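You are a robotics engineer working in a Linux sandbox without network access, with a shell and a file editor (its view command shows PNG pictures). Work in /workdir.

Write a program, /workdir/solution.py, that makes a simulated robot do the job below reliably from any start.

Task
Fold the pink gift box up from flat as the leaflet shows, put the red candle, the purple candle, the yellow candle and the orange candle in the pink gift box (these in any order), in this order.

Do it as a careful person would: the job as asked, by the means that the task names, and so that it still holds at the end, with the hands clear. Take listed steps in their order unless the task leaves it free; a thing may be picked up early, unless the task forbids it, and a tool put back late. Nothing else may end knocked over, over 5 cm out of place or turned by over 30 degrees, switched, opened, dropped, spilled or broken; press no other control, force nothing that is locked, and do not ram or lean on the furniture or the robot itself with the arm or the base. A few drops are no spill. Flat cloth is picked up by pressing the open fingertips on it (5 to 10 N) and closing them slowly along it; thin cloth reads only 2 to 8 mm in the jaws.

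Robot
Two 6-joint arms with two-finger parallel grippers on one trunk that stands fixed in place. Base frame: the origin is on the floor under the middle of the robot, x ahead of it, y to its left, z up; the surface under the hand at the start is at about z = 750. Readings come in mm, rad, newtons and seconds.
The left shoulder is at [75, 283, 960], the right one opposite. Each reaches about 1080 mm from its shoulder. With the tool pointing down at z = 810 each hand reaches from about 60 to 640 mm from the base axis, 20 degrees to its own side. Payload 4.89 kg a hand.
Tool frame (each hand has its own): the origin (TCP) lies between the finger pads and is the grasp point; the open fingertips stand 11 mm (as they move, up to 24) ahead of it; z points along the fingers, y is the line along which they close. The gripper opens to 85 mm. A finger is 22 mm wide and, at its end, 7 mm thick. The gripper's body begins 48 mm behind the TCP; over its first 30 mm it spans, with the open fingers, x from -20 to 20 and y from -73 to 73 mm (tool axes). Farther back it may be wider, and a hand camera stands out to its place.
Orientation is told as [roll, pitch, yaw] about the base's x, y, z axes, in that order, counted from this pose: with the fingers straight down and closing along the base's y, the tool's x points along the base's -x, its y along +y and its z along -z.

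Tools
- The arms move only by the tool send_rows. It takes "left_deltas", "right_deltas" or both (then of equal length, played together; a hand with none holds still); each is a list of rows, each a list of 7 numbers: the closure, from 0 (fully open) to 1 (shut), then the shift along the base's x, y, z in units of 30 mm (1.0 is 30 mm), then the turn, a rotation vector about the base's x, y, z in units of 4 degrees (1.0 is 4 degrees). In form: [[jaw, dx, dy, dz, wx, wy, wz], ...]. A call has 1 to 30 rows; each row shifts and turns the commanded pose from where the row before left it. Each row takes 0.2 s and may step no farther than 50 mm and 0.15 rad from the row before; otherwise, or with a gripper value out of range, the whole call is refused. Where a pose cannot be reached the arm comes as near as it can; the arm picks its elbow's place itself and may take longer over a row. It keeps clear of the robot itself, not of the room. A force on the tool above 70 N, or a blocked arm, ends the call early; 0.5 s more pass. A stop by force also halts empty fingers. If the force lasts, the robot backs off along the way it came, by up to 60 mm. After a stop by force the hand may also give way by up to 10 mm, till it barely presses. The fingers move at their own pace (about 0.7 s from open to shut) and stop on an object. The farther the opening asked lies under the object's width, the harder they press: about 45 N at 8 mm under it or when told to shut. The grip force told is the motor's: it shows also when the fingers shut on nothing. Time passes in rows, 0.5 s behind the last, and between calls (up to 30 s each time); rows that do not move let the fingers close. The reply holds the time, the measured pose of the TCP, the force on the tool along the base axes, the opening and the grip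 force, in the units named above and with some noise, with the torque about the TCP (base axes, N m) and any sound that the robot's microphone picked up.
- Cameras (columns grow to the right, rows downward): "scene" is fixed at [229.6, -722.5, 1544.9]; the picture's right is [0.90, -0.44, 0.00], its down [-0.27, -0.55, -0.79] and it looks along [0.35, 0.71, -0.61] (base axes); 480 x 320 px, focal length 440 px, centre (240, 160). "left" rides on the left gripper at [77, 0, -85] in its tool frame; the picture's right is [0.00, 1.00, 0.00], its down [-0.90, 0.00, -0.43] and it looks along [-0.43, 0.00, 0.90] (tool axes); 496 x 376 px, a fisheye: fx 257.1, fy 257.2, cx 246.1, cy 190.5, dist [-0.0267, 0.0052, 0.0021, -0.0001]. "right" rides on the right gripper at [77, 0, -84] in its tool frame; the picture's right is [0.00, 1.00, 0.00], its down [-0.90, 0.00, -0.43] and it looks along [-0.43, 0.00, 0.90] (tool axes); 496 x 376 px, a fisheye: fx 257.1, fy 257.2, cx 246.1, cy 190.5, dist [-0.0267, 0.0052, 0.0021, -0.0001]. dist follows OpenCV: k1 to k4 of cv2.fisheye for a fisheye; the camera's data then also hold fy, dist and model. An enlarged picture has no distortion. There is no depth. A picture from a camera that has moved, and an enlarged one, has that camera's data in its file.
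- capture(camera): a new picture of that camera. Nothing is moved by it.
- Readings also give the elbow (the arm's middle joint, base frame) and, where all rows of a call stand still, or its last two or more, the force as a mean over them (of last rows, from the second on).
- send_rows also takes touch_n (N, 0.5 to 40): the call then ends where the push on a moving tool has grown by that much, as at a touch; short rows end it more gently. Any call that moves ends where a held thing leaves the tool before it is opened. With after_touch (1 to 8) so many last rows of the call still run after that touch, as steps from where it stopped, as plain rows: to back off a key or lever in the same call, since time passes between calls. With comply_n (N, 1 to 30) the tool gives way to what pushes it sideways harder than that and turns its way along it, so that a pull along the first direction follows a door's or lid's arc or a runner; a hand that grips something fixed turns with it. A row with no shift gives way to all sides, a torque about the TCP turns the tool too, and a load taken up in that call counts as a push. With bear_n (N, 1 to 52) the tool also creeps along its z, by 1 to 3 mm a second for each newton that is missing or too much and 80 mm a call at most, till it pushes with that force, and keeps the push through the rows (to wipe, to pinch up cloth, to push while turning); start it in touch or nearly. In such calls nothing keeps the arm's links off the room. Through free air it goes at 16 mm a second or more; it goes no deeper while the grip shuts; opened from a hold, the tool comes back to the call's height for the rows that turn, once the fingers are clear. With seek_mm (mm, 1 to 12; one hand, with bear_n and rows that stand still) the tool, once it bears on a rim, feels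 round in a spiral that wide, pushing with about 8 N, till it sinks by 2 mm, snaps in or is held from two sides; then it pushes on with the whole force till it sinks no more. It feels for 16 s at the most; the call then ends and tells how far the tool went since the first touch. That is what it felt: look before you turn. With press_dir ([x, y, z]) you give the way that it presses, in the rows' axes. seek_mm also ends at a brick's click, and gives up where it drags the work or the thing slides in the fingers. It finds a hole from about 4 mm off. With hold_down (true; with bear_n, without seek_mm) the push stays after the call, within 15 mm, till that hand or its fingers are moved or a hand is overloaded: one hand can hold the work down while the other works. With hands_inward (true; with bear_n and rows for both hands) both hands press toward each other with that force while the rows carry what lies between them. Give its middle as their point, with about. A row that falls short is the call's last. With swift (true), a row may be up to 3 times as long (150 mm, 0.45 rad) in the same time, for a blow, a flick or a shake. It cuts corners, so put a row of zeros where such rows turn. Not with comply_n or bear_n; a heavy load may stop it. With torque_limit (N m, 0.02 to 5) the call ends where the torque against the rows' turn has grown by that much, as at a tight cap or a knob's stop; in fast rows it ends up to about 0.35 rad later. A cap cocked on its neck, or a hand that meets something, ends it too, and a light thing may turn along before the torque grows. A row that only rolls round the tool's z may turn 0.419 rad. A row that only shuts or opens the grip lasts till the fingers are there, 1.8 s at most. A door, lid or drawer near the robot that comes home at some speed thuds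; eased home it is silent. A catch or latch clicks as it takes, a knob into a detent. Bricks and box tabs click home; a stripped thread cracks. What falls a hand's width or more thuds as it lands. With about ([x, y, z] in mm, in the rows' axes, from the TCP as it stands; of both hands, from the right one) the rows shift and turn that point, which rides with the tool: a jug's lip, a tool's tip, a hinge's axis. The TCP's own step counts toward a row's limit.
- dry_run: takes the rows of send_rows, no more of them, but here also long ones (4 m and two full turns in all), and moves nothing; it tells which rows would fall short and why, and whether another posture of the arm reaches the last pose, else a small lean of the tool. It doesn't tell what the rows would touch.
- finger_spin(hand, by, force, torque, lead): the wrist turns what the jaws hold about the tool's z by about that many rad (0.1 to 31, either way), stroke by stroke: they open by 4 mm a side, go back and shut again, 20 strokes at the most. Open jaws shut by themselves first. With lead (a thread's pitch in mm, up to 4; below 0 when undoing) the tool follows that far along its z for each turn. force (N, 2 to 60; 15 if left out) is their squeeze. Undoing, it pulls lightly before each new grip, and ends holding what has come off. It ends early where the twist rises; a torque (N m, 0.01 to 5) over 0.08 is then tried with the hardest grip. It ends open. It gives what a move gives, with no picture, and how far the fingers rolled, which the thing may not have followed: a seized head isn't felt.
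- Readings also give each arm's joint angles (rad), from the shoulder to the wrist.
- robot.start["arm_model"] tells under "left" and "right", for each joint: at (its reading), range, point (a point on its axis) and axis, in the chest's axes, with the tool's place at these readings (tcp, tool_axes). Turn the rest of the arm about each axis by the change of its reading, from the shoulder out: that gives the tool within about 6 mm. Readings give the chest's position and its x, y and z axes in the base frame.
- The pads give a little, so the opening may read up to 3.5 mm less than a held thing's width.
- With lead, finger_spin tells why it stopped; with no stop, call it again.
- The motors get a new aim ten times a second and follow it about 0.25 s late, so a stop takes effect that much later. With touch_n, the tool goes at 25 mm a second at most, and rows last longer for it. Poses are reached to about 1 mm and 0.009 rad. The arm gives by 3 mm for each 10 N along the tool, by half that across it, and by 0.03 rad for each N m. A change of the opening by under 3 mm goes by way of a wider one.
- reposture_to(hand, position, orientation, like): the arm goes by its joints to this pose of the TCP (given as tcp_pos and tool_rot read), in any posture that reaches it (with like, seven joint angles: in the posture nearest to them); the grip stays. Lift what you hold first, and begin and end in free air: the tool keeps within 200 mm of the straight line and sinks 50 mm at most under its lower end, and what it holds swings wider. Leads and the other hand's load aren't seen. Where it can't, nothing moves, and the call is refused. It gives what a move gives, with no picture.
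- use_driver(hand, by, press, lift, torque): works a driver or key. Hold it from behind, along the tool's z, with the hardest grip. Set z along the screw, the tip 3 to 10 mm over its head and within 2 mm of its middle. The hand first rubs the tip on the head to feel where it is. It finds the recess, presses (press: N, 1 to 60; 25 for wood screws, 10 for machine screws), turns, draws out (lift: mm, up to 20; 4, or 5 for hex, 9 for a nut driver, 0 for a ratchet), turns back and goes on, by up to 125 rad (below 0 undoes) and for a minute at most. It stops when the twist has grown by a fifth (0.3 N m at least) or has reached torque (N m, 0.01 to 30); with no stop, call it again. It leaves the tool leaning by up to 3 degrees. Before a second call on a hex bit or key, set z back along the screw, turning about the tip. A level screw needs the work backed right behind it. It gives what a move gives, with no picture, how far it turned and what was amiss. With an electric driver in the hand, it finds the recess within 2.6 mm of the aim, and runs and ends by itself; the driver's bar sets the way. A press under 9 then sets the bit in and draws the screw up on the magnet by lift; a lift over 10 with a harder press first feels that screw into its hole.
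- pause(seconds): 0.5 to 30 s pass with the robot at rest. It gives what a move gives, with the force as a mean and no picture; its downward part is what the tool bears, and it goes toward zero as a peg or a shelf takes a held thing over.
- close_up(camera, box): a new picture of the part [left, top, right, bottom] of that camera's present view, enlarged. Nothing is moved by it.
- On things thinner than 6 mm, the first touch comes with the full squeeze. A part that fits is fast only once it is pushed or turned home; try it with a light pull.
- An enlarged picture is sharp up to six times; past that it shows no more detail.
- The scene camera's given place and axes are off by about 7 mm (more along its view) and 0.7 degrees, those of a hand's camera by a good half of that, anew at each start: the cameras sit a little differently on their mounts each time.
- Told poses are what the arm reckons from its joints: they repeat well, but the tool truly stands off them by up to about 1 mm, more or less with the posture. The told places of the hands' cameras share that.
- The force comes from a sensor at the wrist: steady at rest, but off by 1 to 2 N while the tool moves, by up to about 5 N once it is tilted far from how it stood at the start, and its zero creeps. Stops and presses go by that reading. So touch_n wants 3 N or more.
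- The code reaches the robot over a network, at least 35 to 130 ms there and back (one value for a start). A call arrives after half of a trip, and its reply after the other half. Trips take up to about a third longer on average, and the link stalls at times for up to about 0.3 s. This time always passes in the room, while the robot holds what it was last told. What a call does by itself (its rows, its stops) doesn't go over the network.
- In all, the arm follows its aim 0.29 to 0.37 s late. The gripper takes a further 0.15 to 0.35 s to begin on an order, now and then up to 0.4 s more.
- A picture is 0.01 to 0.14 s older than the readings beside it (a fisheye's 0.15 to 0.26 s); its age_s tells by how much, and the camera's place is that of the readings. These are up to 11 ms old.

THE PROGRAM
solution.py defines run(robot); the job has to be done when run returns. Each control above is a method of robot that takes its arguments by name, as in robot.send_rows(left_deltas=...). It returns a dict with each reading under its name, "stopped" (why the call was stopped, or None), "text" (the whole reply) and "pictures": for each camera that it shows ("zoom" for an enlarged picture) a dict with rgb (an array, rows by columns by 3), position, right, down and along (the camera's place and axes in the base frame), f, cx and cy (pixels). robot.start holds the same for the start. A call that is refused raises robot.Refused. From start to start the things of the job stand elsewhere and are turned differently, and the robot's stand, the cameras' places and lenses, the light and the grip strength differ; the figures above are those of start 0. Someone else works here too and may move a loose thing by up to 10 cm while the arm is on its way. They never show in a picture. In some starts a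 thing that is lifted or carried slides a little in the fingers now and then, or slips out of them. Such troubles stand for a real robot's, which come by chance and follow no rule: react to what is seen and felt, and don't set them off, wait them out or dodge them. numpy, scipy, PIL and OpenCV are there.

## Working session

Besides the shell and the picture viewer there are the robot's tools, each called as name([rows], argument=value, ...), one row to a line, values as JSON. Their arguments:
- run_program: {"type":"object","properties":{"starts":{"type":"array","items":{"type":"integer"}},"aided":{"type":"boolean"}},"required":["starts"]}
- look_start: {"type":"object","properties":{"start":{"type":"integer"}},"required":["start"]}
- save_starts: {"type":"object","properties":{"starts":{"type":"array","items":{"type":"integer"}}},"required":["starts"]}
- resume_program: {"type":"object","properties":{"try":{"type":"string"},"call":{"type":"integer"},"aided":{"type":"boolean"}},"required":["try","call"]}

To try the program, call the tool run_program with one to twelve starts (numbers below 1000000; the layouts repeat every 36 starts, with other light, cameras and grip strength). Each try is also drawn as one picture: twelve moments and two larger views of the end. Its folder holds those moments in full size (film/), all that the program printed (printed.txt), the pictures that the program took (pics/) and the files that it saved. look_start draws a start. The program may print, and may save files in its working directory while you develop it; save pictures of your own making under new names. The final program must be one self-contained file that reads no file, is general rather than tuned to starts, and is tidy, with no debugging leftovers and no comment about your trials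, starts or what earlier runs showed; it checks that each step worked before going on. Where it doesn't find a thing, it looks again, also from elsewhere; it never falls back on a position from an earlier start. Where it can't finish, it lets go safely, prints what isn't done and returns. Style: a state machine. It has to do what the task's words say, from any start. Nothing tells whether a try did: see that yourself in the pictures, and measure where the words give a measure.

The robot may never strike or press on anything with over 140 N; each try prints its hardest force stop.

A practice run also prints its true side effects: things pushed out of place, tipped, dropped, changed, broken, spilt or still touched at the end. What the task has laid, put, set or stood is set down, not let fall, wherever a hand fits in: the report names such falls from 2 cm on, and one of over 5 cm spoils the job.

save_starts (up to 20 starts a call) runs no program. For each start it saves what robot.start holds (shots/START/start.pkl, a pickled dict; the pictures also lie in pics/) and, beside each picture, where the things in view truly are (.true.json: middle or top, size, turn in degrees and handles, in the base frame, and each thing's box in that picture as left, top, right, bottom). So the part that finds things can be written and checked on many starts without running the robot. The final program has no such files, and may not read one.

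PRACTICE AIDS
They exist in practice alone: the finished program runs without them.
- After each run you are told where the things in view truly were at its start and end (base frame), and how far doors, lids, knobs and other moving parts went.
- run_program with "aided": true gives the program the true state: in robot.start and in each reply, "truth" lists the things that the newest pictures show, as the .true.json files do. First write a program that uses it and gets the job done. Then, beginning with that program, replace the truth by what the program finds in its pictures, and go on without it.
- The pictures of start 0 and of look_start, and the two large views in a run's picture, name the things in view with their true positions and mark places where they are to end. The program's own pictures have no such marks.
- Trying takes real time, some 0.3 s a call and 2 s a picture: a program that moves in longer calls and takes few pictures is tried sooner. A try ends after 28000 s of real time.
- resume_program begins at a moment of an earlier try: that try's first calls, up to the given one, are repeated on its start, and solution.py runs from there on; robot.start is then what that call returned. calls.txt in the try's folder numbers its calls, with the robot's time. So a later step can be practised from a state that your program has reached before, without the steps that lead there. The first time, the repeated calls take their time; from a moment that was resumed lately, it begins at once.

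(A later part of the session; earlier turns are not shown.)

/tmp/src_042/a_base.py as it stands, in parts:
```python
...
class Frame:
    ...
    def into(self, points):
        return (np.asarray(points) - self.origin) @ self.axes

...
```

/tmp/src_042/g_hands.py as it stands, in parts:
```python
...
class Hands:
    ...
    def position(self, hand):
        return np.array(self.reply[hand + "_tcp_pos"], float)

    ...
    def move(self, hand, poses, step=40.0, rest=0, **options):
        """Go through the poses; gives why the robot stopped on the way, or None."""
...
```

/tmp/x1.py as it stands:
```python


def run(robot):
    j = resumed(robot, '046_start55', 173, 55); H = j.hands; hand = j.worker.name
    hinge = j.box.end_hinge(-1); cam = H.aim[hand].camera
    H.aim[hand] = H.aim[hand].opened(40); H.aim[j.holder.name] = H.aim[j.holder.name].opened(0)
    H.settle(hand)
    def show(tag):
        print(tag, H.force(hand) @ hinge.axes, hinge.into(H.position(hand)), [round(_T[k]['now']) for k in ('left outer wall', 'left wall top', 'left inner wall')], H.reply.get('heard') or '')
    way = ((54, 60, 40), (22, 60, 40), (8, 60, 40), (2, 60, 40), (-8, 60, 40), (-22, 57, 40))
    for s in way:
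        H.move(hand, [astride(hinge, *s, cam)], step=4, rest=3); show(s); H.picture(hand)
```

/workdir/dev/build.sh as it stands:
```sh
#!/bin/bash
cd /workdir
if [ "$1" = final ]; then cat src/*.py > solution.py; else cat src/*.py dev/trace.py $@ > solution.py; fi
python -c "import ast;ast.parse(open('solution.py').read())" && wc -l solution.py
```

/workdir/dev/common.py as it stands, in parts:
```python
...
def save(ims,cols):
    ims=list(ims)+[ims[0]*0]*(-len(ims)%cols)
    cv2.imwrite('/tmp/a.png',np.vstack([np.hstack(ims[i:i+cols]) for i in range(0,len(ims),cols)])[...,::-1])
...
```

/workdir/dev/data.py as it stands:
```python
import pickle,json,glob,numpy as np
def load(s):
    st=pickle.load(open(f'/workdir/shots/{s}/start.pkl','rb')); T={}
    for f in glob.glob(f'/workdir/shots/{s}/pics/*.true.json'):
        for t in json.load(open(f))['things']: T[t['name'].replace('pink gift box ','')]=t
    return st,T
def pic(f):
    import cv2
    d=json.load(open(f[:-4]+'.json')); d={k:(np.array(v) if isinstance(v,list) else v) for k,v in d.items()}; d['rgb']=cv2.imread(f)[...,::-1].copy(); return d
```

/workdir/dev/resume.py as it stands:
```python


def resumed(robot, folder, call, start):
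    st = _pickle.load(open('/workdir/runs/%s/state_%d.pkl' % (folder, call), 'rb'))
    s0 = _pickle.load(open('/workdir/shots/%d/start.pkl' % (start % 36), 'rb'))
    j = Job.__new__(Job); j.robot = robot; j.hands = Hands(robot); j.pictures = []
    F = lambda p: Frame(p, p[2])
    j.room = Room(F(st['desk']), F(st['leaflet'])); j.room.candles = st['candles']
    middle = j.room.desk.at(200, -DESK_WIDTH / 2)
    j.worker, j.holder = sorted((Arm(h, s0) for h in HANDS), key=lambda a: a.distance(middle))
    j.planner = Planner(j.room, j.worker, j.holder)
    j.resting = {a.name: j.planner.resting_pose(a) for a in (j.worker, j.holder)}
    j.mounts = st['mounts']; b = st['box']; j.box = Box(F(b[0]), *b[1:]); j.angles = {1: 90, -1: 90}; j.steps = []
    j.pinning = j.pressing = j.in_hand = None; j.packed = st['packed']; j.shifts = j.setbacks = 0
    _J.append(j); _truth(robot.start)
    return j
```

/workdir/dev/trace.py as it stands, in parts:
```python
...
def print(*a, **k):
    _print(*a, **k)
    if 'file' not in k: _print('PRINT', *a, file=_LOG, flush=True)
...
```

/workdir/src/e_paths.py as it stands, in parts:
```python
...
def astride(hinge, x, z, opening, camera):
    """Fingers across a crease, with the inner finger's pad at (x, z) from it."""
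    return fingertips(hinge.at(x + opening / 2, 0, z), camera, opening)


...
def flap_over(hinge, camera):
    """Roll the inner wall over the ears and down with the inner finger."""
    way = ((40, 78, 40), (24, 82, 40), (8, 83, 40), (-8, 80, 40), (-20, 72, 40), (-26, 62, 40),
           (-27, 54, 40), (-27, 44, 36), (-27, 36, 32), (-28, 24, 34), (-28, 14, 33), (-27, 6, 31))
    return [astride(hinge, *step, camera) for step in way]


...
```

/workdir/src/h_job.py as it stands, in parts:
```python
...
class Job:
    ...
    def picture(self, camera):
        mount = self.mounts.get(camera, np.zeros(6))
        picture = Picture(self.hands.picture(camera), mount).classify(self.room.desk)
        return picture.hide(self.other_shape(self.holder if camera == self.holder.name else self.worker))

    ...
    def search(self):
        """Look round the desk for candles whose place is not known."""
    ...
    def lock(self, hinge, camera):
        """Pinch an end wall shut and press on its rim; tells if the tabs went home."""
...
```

```bash
cd /workdir && cat > /tmp/v2.py <<'E'
exec(open('/workdir/dev/common.py').read())
fs=sorted(glob.glob('/workdir/runs/049_start55/pics/*left.png'))[-6:]; print(fs)
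save([cv2.resize((255*(pic(f)['rgb'][100:376,90:420]/255)**0.6).astype('u1'),None,fx=1.3,fy=1.3) for f in fs],3)
E
python /tmp/v2.py
```

```text
['/workdir/runs/049_start55/pics/229_left.png', '/workdir/runs/049_start55/pics/231_left.png', '/workdir/runs/049_start55/pics/233_left.png', '/workdir/runs/049_start55/pics/235_left.png', '/workdir/runs/049_start55/pics/237_left.png', '/workdir/runs/049_start55/pics/239_left.png']
```

View /tmp/a.png

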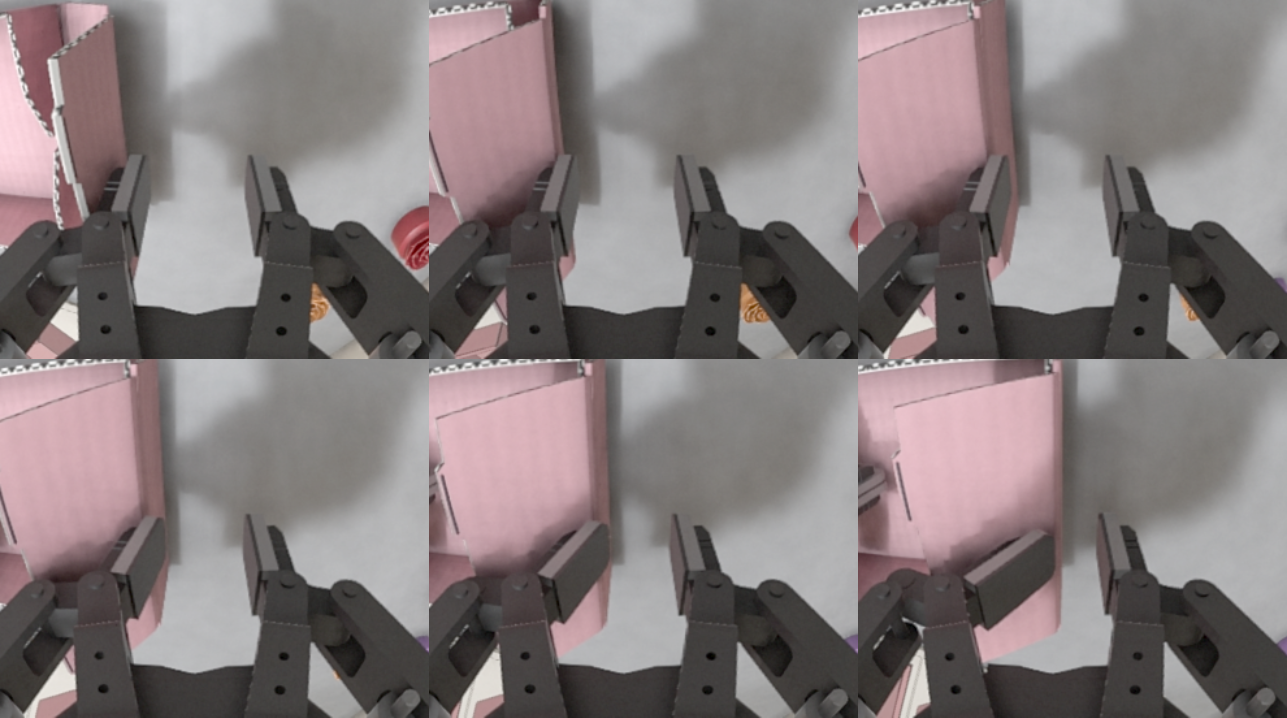

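```bash
cd /workdir && python - <<'E'
s=open('/tmp/x1.py').read()
a=s.index('    way = (')
s=s[:a]+'''    way = ((56, 74.5, 0), (40, 68, 0), (22, 66, 0), (12, 66, 0), (6, 65.5, 0), (0, 65, 0), (-6, 64, 0), (-11, 63, 0), (10, 70, 0), (56, 74.5, 0), (56, 74.5, 40))
    for s in way:
        H.move(hand, [astride(hinge, *s, cam)], step=4, rest=2); show(s)
        if s[0] in (6, -11): H.picture(hand)
    for i, p in enumerate(flap_over(hinge, cam)):
        H.move(hand, [p], step=4, rest=1); show(i)
    j.pressing = 38 * Z; j.hands.zero[j.holder.name] = 0 * Z
    print(j.lock(hinge, cam)); show('end')
'''
s=s.replace("hinge.into(H.position(hand)),","")
open('/tmp/x1.py','w').write(s)
E
dev/build.sh dev/resume.py /tmp/x1.py
```

```text
1866 solution.py
```

resume_program(try="046_start55", call=187, aided=true)

```text
start 55: the program ran to its end; ended at 543 s after 33 calls; force stops 0; side effects: gift box is still touched; picture: runs/050_start55/film.png
truly, at the start (base frame, mm): pink gift box middle [438.0, 204.0, 751.0], turned 74.0 degrees; red candle middle [400.0, 568.0, 769.0], turned -53.0 degrees; pink gift box inside top [434.0, 205.0, 753.0], turned 74.0 degrees; purple candle middle [499.0, 612.0, 769.0], turned -30.0 degrees; yellow candle middle [560.0, -6.0, 769.0], turned 16.0 degrees; orange candle middle [470.0, 1.0, 769.0], turned 129.0 degrees; pink gift box right back ear middle [384.0, 349.0, 751.0], turned to 0.0 degrees (shut 90.0, open 0.0); pink gift box right inner wall middle [488.0, 382.0, 751.0], turned to 0.0 degrees (shut 90.0, open 0.0); pink gift box right wall top middle [480.0, 353.0, 751.0], turned to 0.0 degrees (shut 90.0, open 0.0); pink gift box right outer wall middle [472.0, 325.0, 751.0], turned to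 0.0 degrees (shut 90.0, open 0.0); pink gift box left wall top middle [396.0, 55.0, 751.0], turned to 0.0 degrees (shut 90.0, open 0.0); pink gift box left outer wall middle [404.0, 84.0, 751.0], turned to 0.0 degrees (shut 90.0, open 0.0); pink gift box left inner wall middle [388.0, 27.0, 751.0], turned to 0.0 degrees (shut 90.0, open 0.0); pink gift box left back ear middle [316.0, 110.0, 751.0], turned to 0.0 degrees (shut 90.0, open 0.0); pink gift box left front ear middle [493.0, 60.0, 751.0], turned to 0.0 degrees (shut 90.0, open 0.0); pink gift box back wall middle [349.0, 230.0, 751.0], turned to 0.0 degrees (shut 90.0, open 0.0)
truly, at the end (base frame, mm): pink gift box middle [450.0, 199.0, 751.0], turned -65.0 degrees; red candle middle [400.0, 568.0, 769.0], turned -53.0 degrees; pink gift box inside top [454.0, 200.0, 753.0], turned -65.0 degrees; purple candle middle [499.0, 612.0, 769.0], turned -30.0 degrees; yellow candle middle [560.0, -6.0, 769.0], turned 16.0 degrees; orange candle middle [499.0, 504.0, 769.0], turned -171.0 degrees; pink gift box left inner wall middle [400.0, 307.0, 808.0], turned to 78.9 degrees (shut 90.0, open 0.0); pink gift box right inner wall middle [488.0, 116.0, 778.0], turned to 86.2 degrees (shut 90.0, open 0.0); pink gift box back wall middle [510.0, 227.0, 778.0], turned to 89.9 degrees (shut 90.0, open 0.0); pink gift box front wall middle [388.0, 170.0, 778.0], turned to 87.4 degrees (shut 90.0, open 0.0); pink gift box right outer wall middle [491.0, 109.0, 778.0], turned to 89.5 degrees (shut 90.0, open 0.0); pink gift box right wall top middle [490.0, 112.0, 804.0], turned to 93.0 degrees (shut 90.0, open 0.0); pink gift box left wall top middle [392.0, 325.0, 790.0], turned to 25.4 degrees (shut 90.0,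 open 0.0); pink gift box right front ear middle [455.0, 96.0, 778.0], turned to 89.6 degrees (shut 90.0, open 0.0); pink gift box left front ear middle [375.0, 271.0, 778.0], turned to 85.4 degrees (shut 90.0, open 0.0); pink gift box left back ear middle [443.0, 302.0, 777.0], turned to 86.3 degrees (shut 90.0, open 0.0)
truly, parts that move: pink gift box right back ear turns from 90 (shut) to 0 (open) degrees: 0 at the start, 0 to 0 on the way, 0 at the end; pink gift box right inner wall turns from 90 (shut) to 0 (open) degrees: 0 at the start, 0 to 86.2 on the way, 86.2 at the end; pink gift box right wall top turns from 90 (shut) to 0 (open) degrees: 0 at the start, 0 to 93.1 on the way, 93 at the end; pink gift box right outer wall turns from 90 (shut) to 0 (open) degrees: 0 at the start, 0 to 89.5 on the way, 89.5 at the end; pink gift box left wall top turns from 90 (shut) to 0 (open) degrees: 0 at the start, 0 to 55.6 on the way, 25.4 at the end; pink gift box left outer wall turns from 90 (shut) to 0 (open) degrees: 0 at the start, 0 to 90.6 on the way, 38.9 at the end; pink gift box left inner wall turns from 90 (shut) to 0 (open) degrees: 0 at the start, 0 to 137.4 on the way, 78.9 at the end; pink gift box left back ear turns from 90 (shut) to 0 (open) degrees: 0 at the start, 0 to 90 on the way, 86.3 at the end
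(56, 74.5, 0) [ 1.3 -0.8 -0.2] [43, 12, 36] 
(40, 68, 0) [ 1.8 -0.4  2.3] [49, 16, 46] 
(22, 66, 0) [1.8 0.1 2.9] [56, 18, 63] 
(12, 66, 0) [ 1.8 -0.9  3.4] [64, 18, 68] 
(6, 65.5, 0) [1.4 0.8 3.6] [69, 18, 70] 
(0, 65, 0) [ 1.  -0.6  3.7] [74, 18, 71] 
(-6, 64, 0) [1.  0.4 3.2] [79, 17, 72] 
(-11, 63, 0) [0.4 0.5 3.6] [84, 17, 72] 
(10, 70, 0) [0.2 0.3 1.5] [68, 13, 62] 
(56, 74.5, 0) [-0.6 -0.  -0.6] [44, 7, 40] 
(56, 74.5, 40) [-0.9  0.1 -0.9] [44, 7, 41] 
0 [ 0.3  0.1 -0.8] [53, 7, 43] 
1 [ 0.9 -0.4 -0.8] [62, 8, 46] 
2 [ 0.3 -0.3 -0.5] [70, 9, 49] 
3 [ 1.7 -0.2  0.5] [79, 10, 52] 
4 [0.3 0.4 1.8] [85, 13, 62] 
5 [-0.5  0.4  2.4] [89, 16, 73] 
6 [-0.  -1.2  2.7] [90, 16, 89] 
7 [-0.4 -1.5  2.2] [84, 16, 108] 
8 [-0.5 -0.6  1.5] [85, 15, 119] 
9 [-1.5  0.6  1.1] [88, 15, 130] 
10 [-2.   0.5  0.5] [90, 14, 136] 
11 [-3.1 -1.4 -2.1] [90, 13, 137] 
True
end [-1.3  0.  -1.1] [39, 25, 79]
```

```bash
cd /workdir && cat > dev/liftstat.py <<'E'
import re,sys,glob,numpy as np
rows=[]
for r in sorted(sum((glob.glob('/workdir/runs/%s'%a) for a in sys.argv[1:]),[])):
    L=open(r+'/log.txt').read().split('\n')
    for i,l in enumerate(L):
        if l.startswith('STATE fold_flap'):
            seq=[]
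            for m in L[i+1:]:
                if not m.startswith('   #'): break
                seq.append(m)
            k=[j for j,m in enumerate(seq) if 'stroke' in m and 'lift_edge' in m][0]
            def rd(m):
                a=re.search(r'W \[(.*?)\] \[(.*?)\]',m); return np.array(a[1].split(),float),np.array(a[2].split(),float)
            (p0,f0),(p1,f1)=rd(seq[k-1]),rd(seq[k]); b=dict(re.findall(r'([lr](?:iw|wt))=(\d+)',seq[0]))
            d=[v for n,v in re.findall(r'([lr](?:iw|wt))=(\d+)',seq[k]) if n not in b]
            rows.append((int(d[1]),'%s %s/%s f0 %.1f %.1f f1 %.1f %.1f z0 %.1f du %.1f dz %.1f'%(r.split('start')[1],*d[:2],np.hypot(*f0[:2]),f0[2],np.hypot(*f1[:2]),f1[2],p0[2],abs(p0[0])-abs(p1[0]),p1[2]-p0[2])))
for _,s in sorted(rows): print(s)
E
python dev/liftstat.py '04[56]_start*'
```

```text
55 35/14 f0 9.0 -0.3 f1 9.7 6.0 z0 24.1 du 17.3 dz 40.4
55 33/16 f0 9.1 -0.5 f1 8.5 5.3 z0 24.5 du 17.3 dz 40.7
46 31/17 f0 7.3 1.1 f1 7.7 4.3 z0 24.2 du 16.9 dz 40.7
15 31/18 f0 7.5 0.5 f1 6.7 3.1 z0 24.4 du 17.5 dz 40.8
15 32/18 f0 8.8 -0.5 f1 7.2 4.4 z0 24.6 du 17.6 dz 40.7
17 31/18 f0 8.3 0.1 f1 8.5 4.2 z0 23.9 du 17.2 dz 40.8
34 34/18 f0 8.4 -0.1 f1 6.0 2.9 z0 24.8 du 18.7 dz 39.4
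36 32/18 f0 6.7 -0.1 f1 9.4 6.3 z0 24.1 du 17.5 dz 40.5
57 32/18 f0 7.2 0.8 f1 7.5 4.8 z0 25.5 du 17.9 dz 40.9
57 32/18 f0 8.2 0.4 f1 7.0 3.8 z0 25.9 du 17.3 dz 40.4
34 31/19 f0 7.9 -0.0 f1 5.4 2.9 z0 24.6 du 17.8 dz 40.1
46 29/19 f0 7.7 -0.3 f1 6.9 3.8 z0 24.3 du 17.1 dz 40.7
48 30/19 f0 6.5 -0.0 f1 7.2 3.0 z0 24.8 du 17.6 dz 39.6
18 29/20 f0 8.2 1.0 f1 8.5 4.9 z0 23.5 du 16.9 dz 40.3
40 28/20 f0 6.6 -0.1 f1 8.3 4.5 z0 23.9 du 17.3 dz 40.9
49 29/20 f0 8.1 -0.3 f1 8.3 4.2 z0 24.9 du 17.1 dz 40.6
56 31/20 f0 7.9 -0.1 f1 6.3 3.4 z0 23.9 du 18.4 dz 40.7
50 27/21 f0 8.6 0.1 f1 8.4 5.3 z0 24.4 du 17.3 dz 40.4
50 28/21 f0 8.5 0.3 f1 6.8 3.4 z0 23.6 du 17.2 dz 40.6
36 27/22 f0 8.2 0.0 f1 6.4 3.5 z0 24.2 du 17.7 dz 39.6
43 26/22 f0 7.3 0.3 f1 7.3 3.2 z0 22.3 du 16.6 dz 40.7
43 27/22 f0 7.1 0.4 f1 7.7 3.1 z0 22.6 du 16.8 dz 40.0
17 25/23 f0 7.9 -0.4 f1 7.0 2.8 z0 24.1 du 17.1 dz 39.9
18 25/23 f0 8.0 0.1 f1 7.9 4.0 z0 23.6 du 16.9 dz 40.7
44 26/23 f0 7.7 0.1 f1 6.2 3.3 z0 24.1 du 17.6 dz 40.4
48 26/23 f0 8.1 0.1 f1 7.3 3.9 z0 24.4 du 17.2 dz 40.7
14 25/24 f0 8.7 -0.4 f1 6.5 2.5 z0 24.3 du 17.4 dz 40.0
56 25/24 f0 8.2 -0.2 f1 6.1 2.3 z0 24.1 du 17.3 dz 40.7
41 24/25 f0 9.0 -0.7 f1 6.5 3.8 z0 25.3 du 17.4 dz 40.4
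9 25/25 f0 7.8 -0.6 f1 6.7 2.6 z0 24.6 du 18.1 dz 39.9
14 20/26 f0 7.1 0.7 f1 7.8 4.4 z0 24.3 du 16.1 dz 40.1
44 16/31 f0 7.6 0.2 f1 6.8 3.5 z0 25.1 du 16.8 dz 40.1
40 17/32 f0 8.9 0.1 f1 6.2 3.0 z0 25.2 du 17.6 dz 39.2
49 17/32 f0 9.6 -0.3 f1 6.9 4.1 z0 25.3 du 17.7 dz 40.8
9 17/32 f0 6.8 -0.0 f1 6.2 2.9 z0 25.2 du 17.5 dz 40.2
41 17/33 f0 7.3 0.7 f1 5.3 3.3 z0 24.8 du 18.3 dz 39.5
```

```bash
cd /workdir; ls; wc -l src/*; cat dev/build.sh; ls dev; ls runs 2>/dev/null | tail -20
```

```text
dev
pics
runs
shots
solution.py
src
start0
  112 src/a_base.py
  123 src/b_arm.py
   85 src/c_box.py
  302 src/d_vision.py
   87 src/e_paths.py
  408 src/f_plan.py
   99 src/g_hands.py
  532 src/h_job.py
 1748 total
#!/bin/bash
cd /workdir
if [ "$1" = final ]; then cat src/*.py > solution.py; else cat src/*.py dev/trace.py $@ > solution.py; fi
python -c "import ast;ast.parse(open('solution.py').read())" && wc -l solution.py
build.sh
common.py
data.py
desks.pkl
e1.py
e10.py
e11.py
e12.py
e13.py
e14.py
e15.py
e16.py
e17.py
e18.py
e19.py
e2.py
e20.py
e21.py
e3.py
e4.py
e5.py
e6.py
e7.py
e8.py
e9.py
flapstat.py
lg.sh
lib0.py
liftstat.py
mock.py
mont.py
pr.sh
rec.py
rec2.py
rec3.py
resume.py
rooms.pkl
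smoke.py
sub.py
top.py
trace.py
045_start17
045_start18
045_start34
045_start9
046_start36
046_start40
046_start41
046_start43
046_start44
046_start46
046_start48
046_start49
046_start50
046_start55
046_start56
046_start57
047_start55
048_start55
049_start55
050_start55
```

```bash
cd /workdir; cat src/a_base.py src/b_arm.py src/c_box.py
```

```text
"""Fold the pink gift box from flat and put the four candles into it.

One hand, the holder, pins the box to the table while the other, the worker,
folds it.  Lengths are in mm, angles in degrees, forces in N.  The box's frame
has u along the long walls, v across them and z up from the table.
"""
from collections import namedtuple
from itertools import product

import cv2
import numpy as np
from scipy.optimize import least_squares
from scipy.spatial.transform import Rotation

TABLE = 750.0
X, Y, Z = np.eye(3)
HANDS = ("left", "right")
SIGNS = (1, -1)

# The blank, measured between the middles of its creases.
CARD = 2.8
HALF_U, HALF_V = 98.3, 66.5
WALL, EAR_U = 53.4, 95.0
STRIP, FLAP = 6.8, 111.2
EAR_OUTLINE = ((0, 1.5), (58, 1.5), (62, 5), (62, 35.5), (37, 49), (0, 51.5))

CANDLES = ("red", "purple", "yellow", "orange")
CANDLE_R, CANDLE_H = 24.0, 39.0
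DESK_WIDTH = 740.0
LEAFLET_WIDTH, LEAFLET_LENGTH, LEAFLET_LEAN = 420.0, 297.0, 30.0


class Setback(Exception):
    """A step went wrong in a way that a fresh look and a new try may mend."""


# ------------------------------------------------------------------ geometry

def cos(deg):
    return np.cos(np.radians(deg))


def sin(deg):
    return np.sin(np.radians(deg))


def norm(a):
    return np.linalg.norm(a, axis=-1)


def heading(deg):
    """The level unit vector at this angle from x."""
    return np.array([cos(deg), sin(deg), 0.0])


def bearing(a):
    return float(np.degrees(np.arctan2(a[1], a[0])))


def wrap(deg, period=360.0):
    return (deg + period / 2) % period - period / 2


def rotation(vector):
    """The matrix of a rotation vector in degrees."""
    return Rotation.from_rotvec(np.radians(vector)).as_matrix()


def turn_between(start, end):
    """The rotation vector (degrees, base axes) from one orientation to another."""
    return np.degrees(Rotation.from_matrix(end @ start.T).as_rotvec())


def grid(a, b):
    """Points on the table's level for all pairs of two coordinates."""
    u, v = np.meshgrid(a, b, indexing="ij")
    return np.stack([u, v, np.zeros(u.shape)], -1)


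def cuboid_gap(points, low, high):
    """The distance of points from an upright cuboid; below zero inside it."""
    beyond = np.maximum(np.subtract(low, points), np.subtract(points, high))
    return norm(np.maximum(beyond, 0)) + np.minimum(beyond.max(-1), 0)


class Frame:
    """A level frame whose origin lies on the table."""

    def __init__(self, point, yaw):
        self.origin = np.array([point[0], point[1], TABLE])
        self.yaw = float(yaw)
        c, s = cos(yaw), sin(yaw)
        self.axes = np.array([[c, -s, 0.0], [s, c, 0.0], [0.0, 0.0, 1.0]])
        self.u, self.v = self.axes[:, 0], self.axes[:, 1]

    def at(self, u, v=0.0, z=0.0):
        return self.origin + u * self.u + v * self.v + z * Z

    def out(self, local):
        return self.origin + np.asarray(local) @ self.axes.T

    def into(self, points):
        return (np.asarray(points) - self.origin) @ self.axes

    def moved(self, du=0.0, dv=0.0, dyaw=0.0):
        return Frame(self.at(du, dv), self.yaw + dyaw)

    def apart(self, other):
        """How far the rim of a box in this frame is from that in the other."""
        return norm(self.origin - other.origin) + 2 * abs(wrap(self.yaw - other.yaw))


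# ------------------------------------------------------------------ the arms

def finger_length(opening):
    """How far the fingertips stand ahead of the TCP at this opening."""
    return np.sqrt(57.5 ** 2 - (opening / 2 - 5.65) ** 2) - 33.0


def tool_axes(camera, lean):
    """Fingers down, the camera at this bearing, the hand leaning toward the camera."""
    c, s, cl, sl = np.broadcast_arrays(cos(camera), sin(camera), cos(lean), sin(lean))
    rows = ((cl * c, s, -sl * c), (cl * s, -c, -sl * s), (-sl, 0 * c, -cl))
    return np.stack([np.stack(row, -1) for row in rows], -2)


def along_fingers(camera, lean):
    return -sin(lean) * heading(camera) - cos(lean) * Z


class Pose(namedtuple("Pose", "tcp camera lean opening")):
    """A hand's TCP, its camera's bearing, its lean toward the camera and its opening."""

    @property
    def axes(self):
        return tool_axes(self.camera, self.lean)

    @property
    def tip(self):
        return self.tcp + along_fingers(self.camera, self.lean) * finger_length(self.opening)

    def shifted(self, shift):
        return self._replace(tcp=self.tcp + shift)

    def opened(self, opening):
        return self._replace(opening=opening)

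    def at_height(self, height):
        """This pose with the fingertips at least so high over the table."""
        return self.shifted(Z * max(0.0, TABLE + height - self.tip[2]))


def fingertips(point, camera, opening=0.0, lean=0.0):
    """The pose that puts the middle between the fingertips at a point."""
    return Pose(point - along_fingers(camera, lean) * finger_length(opening), camera, lean, opening)


def swing(start, end):
    """Poses at even steps from one to another; the camera turns by the bearings' difference."""
    shift, turn, lean = end.tcp - start.tcp, end.camera - start.camera, end.lean - start.lean
    count = int(max(norm(shift) / 38, np.hypot(turn, lean) / 7.9)) + 1
    return [Pose(start.tcp + s * shift, start.camera + s * turn, start.lean + s * lean, end.opening)
            for s in np.arange(1, count + 1) / count]


Shape = namedtuple("Shape", "centres radii reachable")


def shape_gap(a, b):
    """The clearance between every pose of one shape and every pose of another."""
    p, q = a.centres.reshape(-1, 3), b.centres.reshape(-1, 3)
    squares = (p ** 2).sum(1)[:, None] + (q ** 2).sum(1) - 2 * p @ q.T
    distance = np.sqrt(np.maximum(squares, 0)).reshape(a.centres.shape[:2] + b.centres.shape[:2])
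    return ((distance - b.radii).min(3) - a.radii[:, None]).min(1)


class Arm:
    """Where an arm's links are for given poses of its hand, as spheres."""

    UPPER, FORE, SIDE, WRIST, TOOL = 425.0, 392.0, 134.0, 100.0, 242.0
    # On the hand: x, y when shut, y when open, z from the TCP, radius.
    FINGER = ((4, 6, 48.5, 10, 7), (-4, 6, 48.5, 10, 7), (0, 4, 46.5, -8, 11), (0, 15, 57, -28, 14),
              (0, 29, 58, -46, 17), (0, 46, 59, -67, 19), (0, 15, 19, -66, 21))
    BODY = ((0, 0, 0, -95, 30), (0, 0, 0, -125, 40), (0, 0, 0, -160, 42), (0, 0, 0, -200, 42),
            (-41, 0, 0, -112, 19), (55, 0, 0, -110, 11), (82, 0, 0, -101, 23))

    def __init__(self, name, start):
        self.name = name
        self.base = np.add(start["chest position"], start["arm_model"][name]["point"][0])
        self.inward = 1.0 if name == "right" else -1.0
        finger = np.array(self.FINGER, float)
        self.hand = np.vstack([finger, finger * (1, -1, -1, 1, 1), self.BODY])

    def distance(self, point):
        return norm((point - self.base)[..., :2])

    def home(self, point):
        """The bearing from a point to this arm's base."""
        return bearing(self.base - point)

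    def shape(self, poses):
        tcp, camera, lean, opening = map(np.array, zip(*poses))
        axes, opening = tool_axes(camera, lean), opening[:, None] / 85
        x, z = axes[:, :, 0], axes[:, :, 2]
        wrist3 = tcp - self.TOOL * z
        out = wrist3 - self.base
        radius = np.maximum(norm(out[:, :2]), self.SIDE + 1)
        pan = np.arctan2(out[:, 1], out[:, 0]) - self.inward * np.arcsin(self.SIDE / radius)
        ahead = np.column_stack([np.cos(pan), np.sin(pan), 0 * pan])
        inner = self.inward * np.cross(Z, ahead)
        link = self.inward * np.cross(z, inner)
        link /= norm(link)[:, None]
        wrist2 = wrist3 - self.WRIST * link
        wrist1 = wrist2 - 127 * inner
        far, high = ((wrist1 - self.base) * ahead).sum(1), wrist1[:, 2] - self.base[2]
        span = np.hypot(far, high)
        bend = (self.UPPER ** 2 + span ** 2 - self.FORE ** 2) / (2 * self.UPPER * span)
        lift = (np.arctan2(high, far) + np.arccos(np.clip(bend, -1, 1)))[:, None]
        elbow = self.base + 7 * inner + self.UPPER * (np.cos(lift) * ahead + np.sin(lift) * Z)
        # The last joint cannot turn the camera straight away from the arm.
        reachable = ((span < self.UPPER + self.FORE - 12) & (span > 170) & (far > 110)
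                     & ((link * x).sum(1) < cos(12)))
        shoulder = self.base + 138 * inner
        links = [(wrist3 - 12 * z, 44), (wrist2 + 20 * link, 44), (wrist2 - 18 * link, 44),
                 (wrist1 + 45 * inner, 44), (wrist1 - 28 * inner, 46)]
        links += [(wrist1 + s * (elbow - wrist1), 46) for s in np.arange(1, 7) / 7]
        links += [(elbow, 62), (elbow + 70 * inner, 62), (elbow + 145 * inner, 66)]
        links += [(shoulder + s * (elbow + 131 * inner - shoulder), 58) for s in np.arange(5) / 5]
        hx, shut, wide, hz, radii = self.hand.T
        local = np.stack(np.broadcast_arrays(hx, shut + (wide - shut) * opening, hz), -1)
        centres = np.concatenate([tcp[:, None] + local @ axes.transpose(0, 2, 1),
                                  np.stack([c for c, _ in links], 1)], 1)
        return Shape(centres, np.concatenate([radii, [r for _, r in links]]), reachable)


# ------------------------------------------------------------------ the box

class Box(namedtuple("Box", "frame raised tucked closed")):
    """The box: its raised walls (by side), tucked ears (by end and side), closed ends."""

    def placed(self, frame):
        return self._replace(frame=frame)

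    def with_more(self, **parts):
        return self._replace(**{key: getattr(self, key) | {part} for key, part in parts.items()})

    def facing(self, end):
        """The box's frame, turned so that u points to this end."""
        return self.frame.moved(dyaw=90 - 90 * end)

    def wall_hinge(self, side, u=0.0):
        """The frame on a long wall's crease whose u points outward."""
        return self.frame.moved(u, side * HALF_V, 90 * side)

    def end_hinge(self, end):
        return self.frame.moved(end * HALF_U, 0, 90 - 90 * end)

    def footprint(self):
        """Cuboids (low, high) in the box's frame that cover all the card."""
        u = {e: HALF_U + (3 if e in self.closed else FLAP + 2) for e in SIGNS}
        cuboids = [((-u[-1], -HALF_V, -9), (u[1], HALF_V, 9))]
        for side in SIGNS:
            ear = {e: EAR_U + (0 if (e, side) in self.tucked else 62) for e in SIGNS}
            v = side * (HALF_V + (WALL if side not in self.raised else (ear[1] + ear[-1]) / 9 - 18))
            cuboids.append(((-ear[-1], min(v, 0), -9), (ear[1], max(v, 0), 9)))
        return cuboids

    def corners(self):
        return np.array([(u, v, 0) for low, high in self.footprint()
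                         for u, v in product((low[0], high[0]), (low[1], high[1]))])

    def standing(self, folding=None):
        """Cuboids round the upright card, and round the sweep of a wall being folded."""
        spans = [(side, HALF_V - 2, HALF_V + 5, 55) for side in self.raised]
        if folding:
            spans += [(folding, v, HALF_V + WALL, z) for v, z in ((20, 30), (30, 44), (45, 55))]
        cuboids = []
        for side, v0, v1, z in spans:
            ear = {e: EAR_U + (0 if (e, side) in self.tucked else 62) for e in SIGNS}
            low, high = sorted((side * v0, side * v1))
            cuboids.append(((-ear[-1], low, -9), (ear[1], high, z)))
        for end in self.closed:
            low, high = sorted((end * (HALF_U - 9), end * (HALF_U + 2)))
            cuboids.append(((low, -HALF_V, -9), (high, HALF_V, 56)))
        return cuboids

    def gap(self, cuboids, points):
        local = self.frame.into(points)
        return np.min([cuboid_gap(local, *c) for c in cuboids] + [999 + 0 * local[..., 0]], 0)

    def panels(self, angles=(87.0, 87.0)):
        """Each piece of card as (corners in the box's frame, whether its place is sure)."""
        pieces = [([(u * HALF_U, v * HALF_V, CARD) for u, v in ((1, 1), (1, -1), (-1, -1), (-1, 1))],
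                   False)]
        for side, angle in zip(SIGNS, angles):
            up = side in self.raised
            angle, face = (angle, -CARD / 2) if up else (0.0, CARD / 2)
            along = np.array([0, side * cos(angle), sin(angle)])
            inward = np.array([0, -side * sin(angle), cos(angle)])
            foot = np.array([0, side * HALF_V, CARD / 2]) + face * inward
            pieces.append(([foot + u * EAR_U * X + r * WALL * along
                            for u, r in ((1, 0), (1, 1), (-1, 1), (-1, 0))], True))
            for end in set(SIGNS) - self.closed:
                bend = 84 if (end, side) in self.tucked else -13 if up else 0
                ear = end * cos(bend) * X + sin(bend) * inward
                pieces.append(([foot + end * EAR_U * X + a * ear + r * along
                                for a, r in EAR_OUTLINE], not up))
        for end in SIGNS:
            if end in self.closed:
                profile = [(CARD / 2, HALF_V, 0), (CARD / 2, HALF_V, 55.5), (-8, HALF_V - 3, 55.5),
                           (-8, HALF_V - 3, 0)]
            else:
                profile = [(0, HALF_V, CARD), (WALL, HALF_V, CARD), (WALL, HALF_V - 3, CARD),
                           (FLAP, HALF_V - 5.5, CARD)]
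            for (x0, v0, z0), (x1, v1, z1) in zip(profile, profile[1:]):
                u0, u1 = end * (HALF_U + x0), end * (HALF_U + x1)
                pieces.append(([(u0, v0, z0), (u1, v1, z1), (u1, -v1, z1), (u0, -v0, z0)], True))
        return [(np.array(corners, float), sure) for corners, sure in pieces]
```

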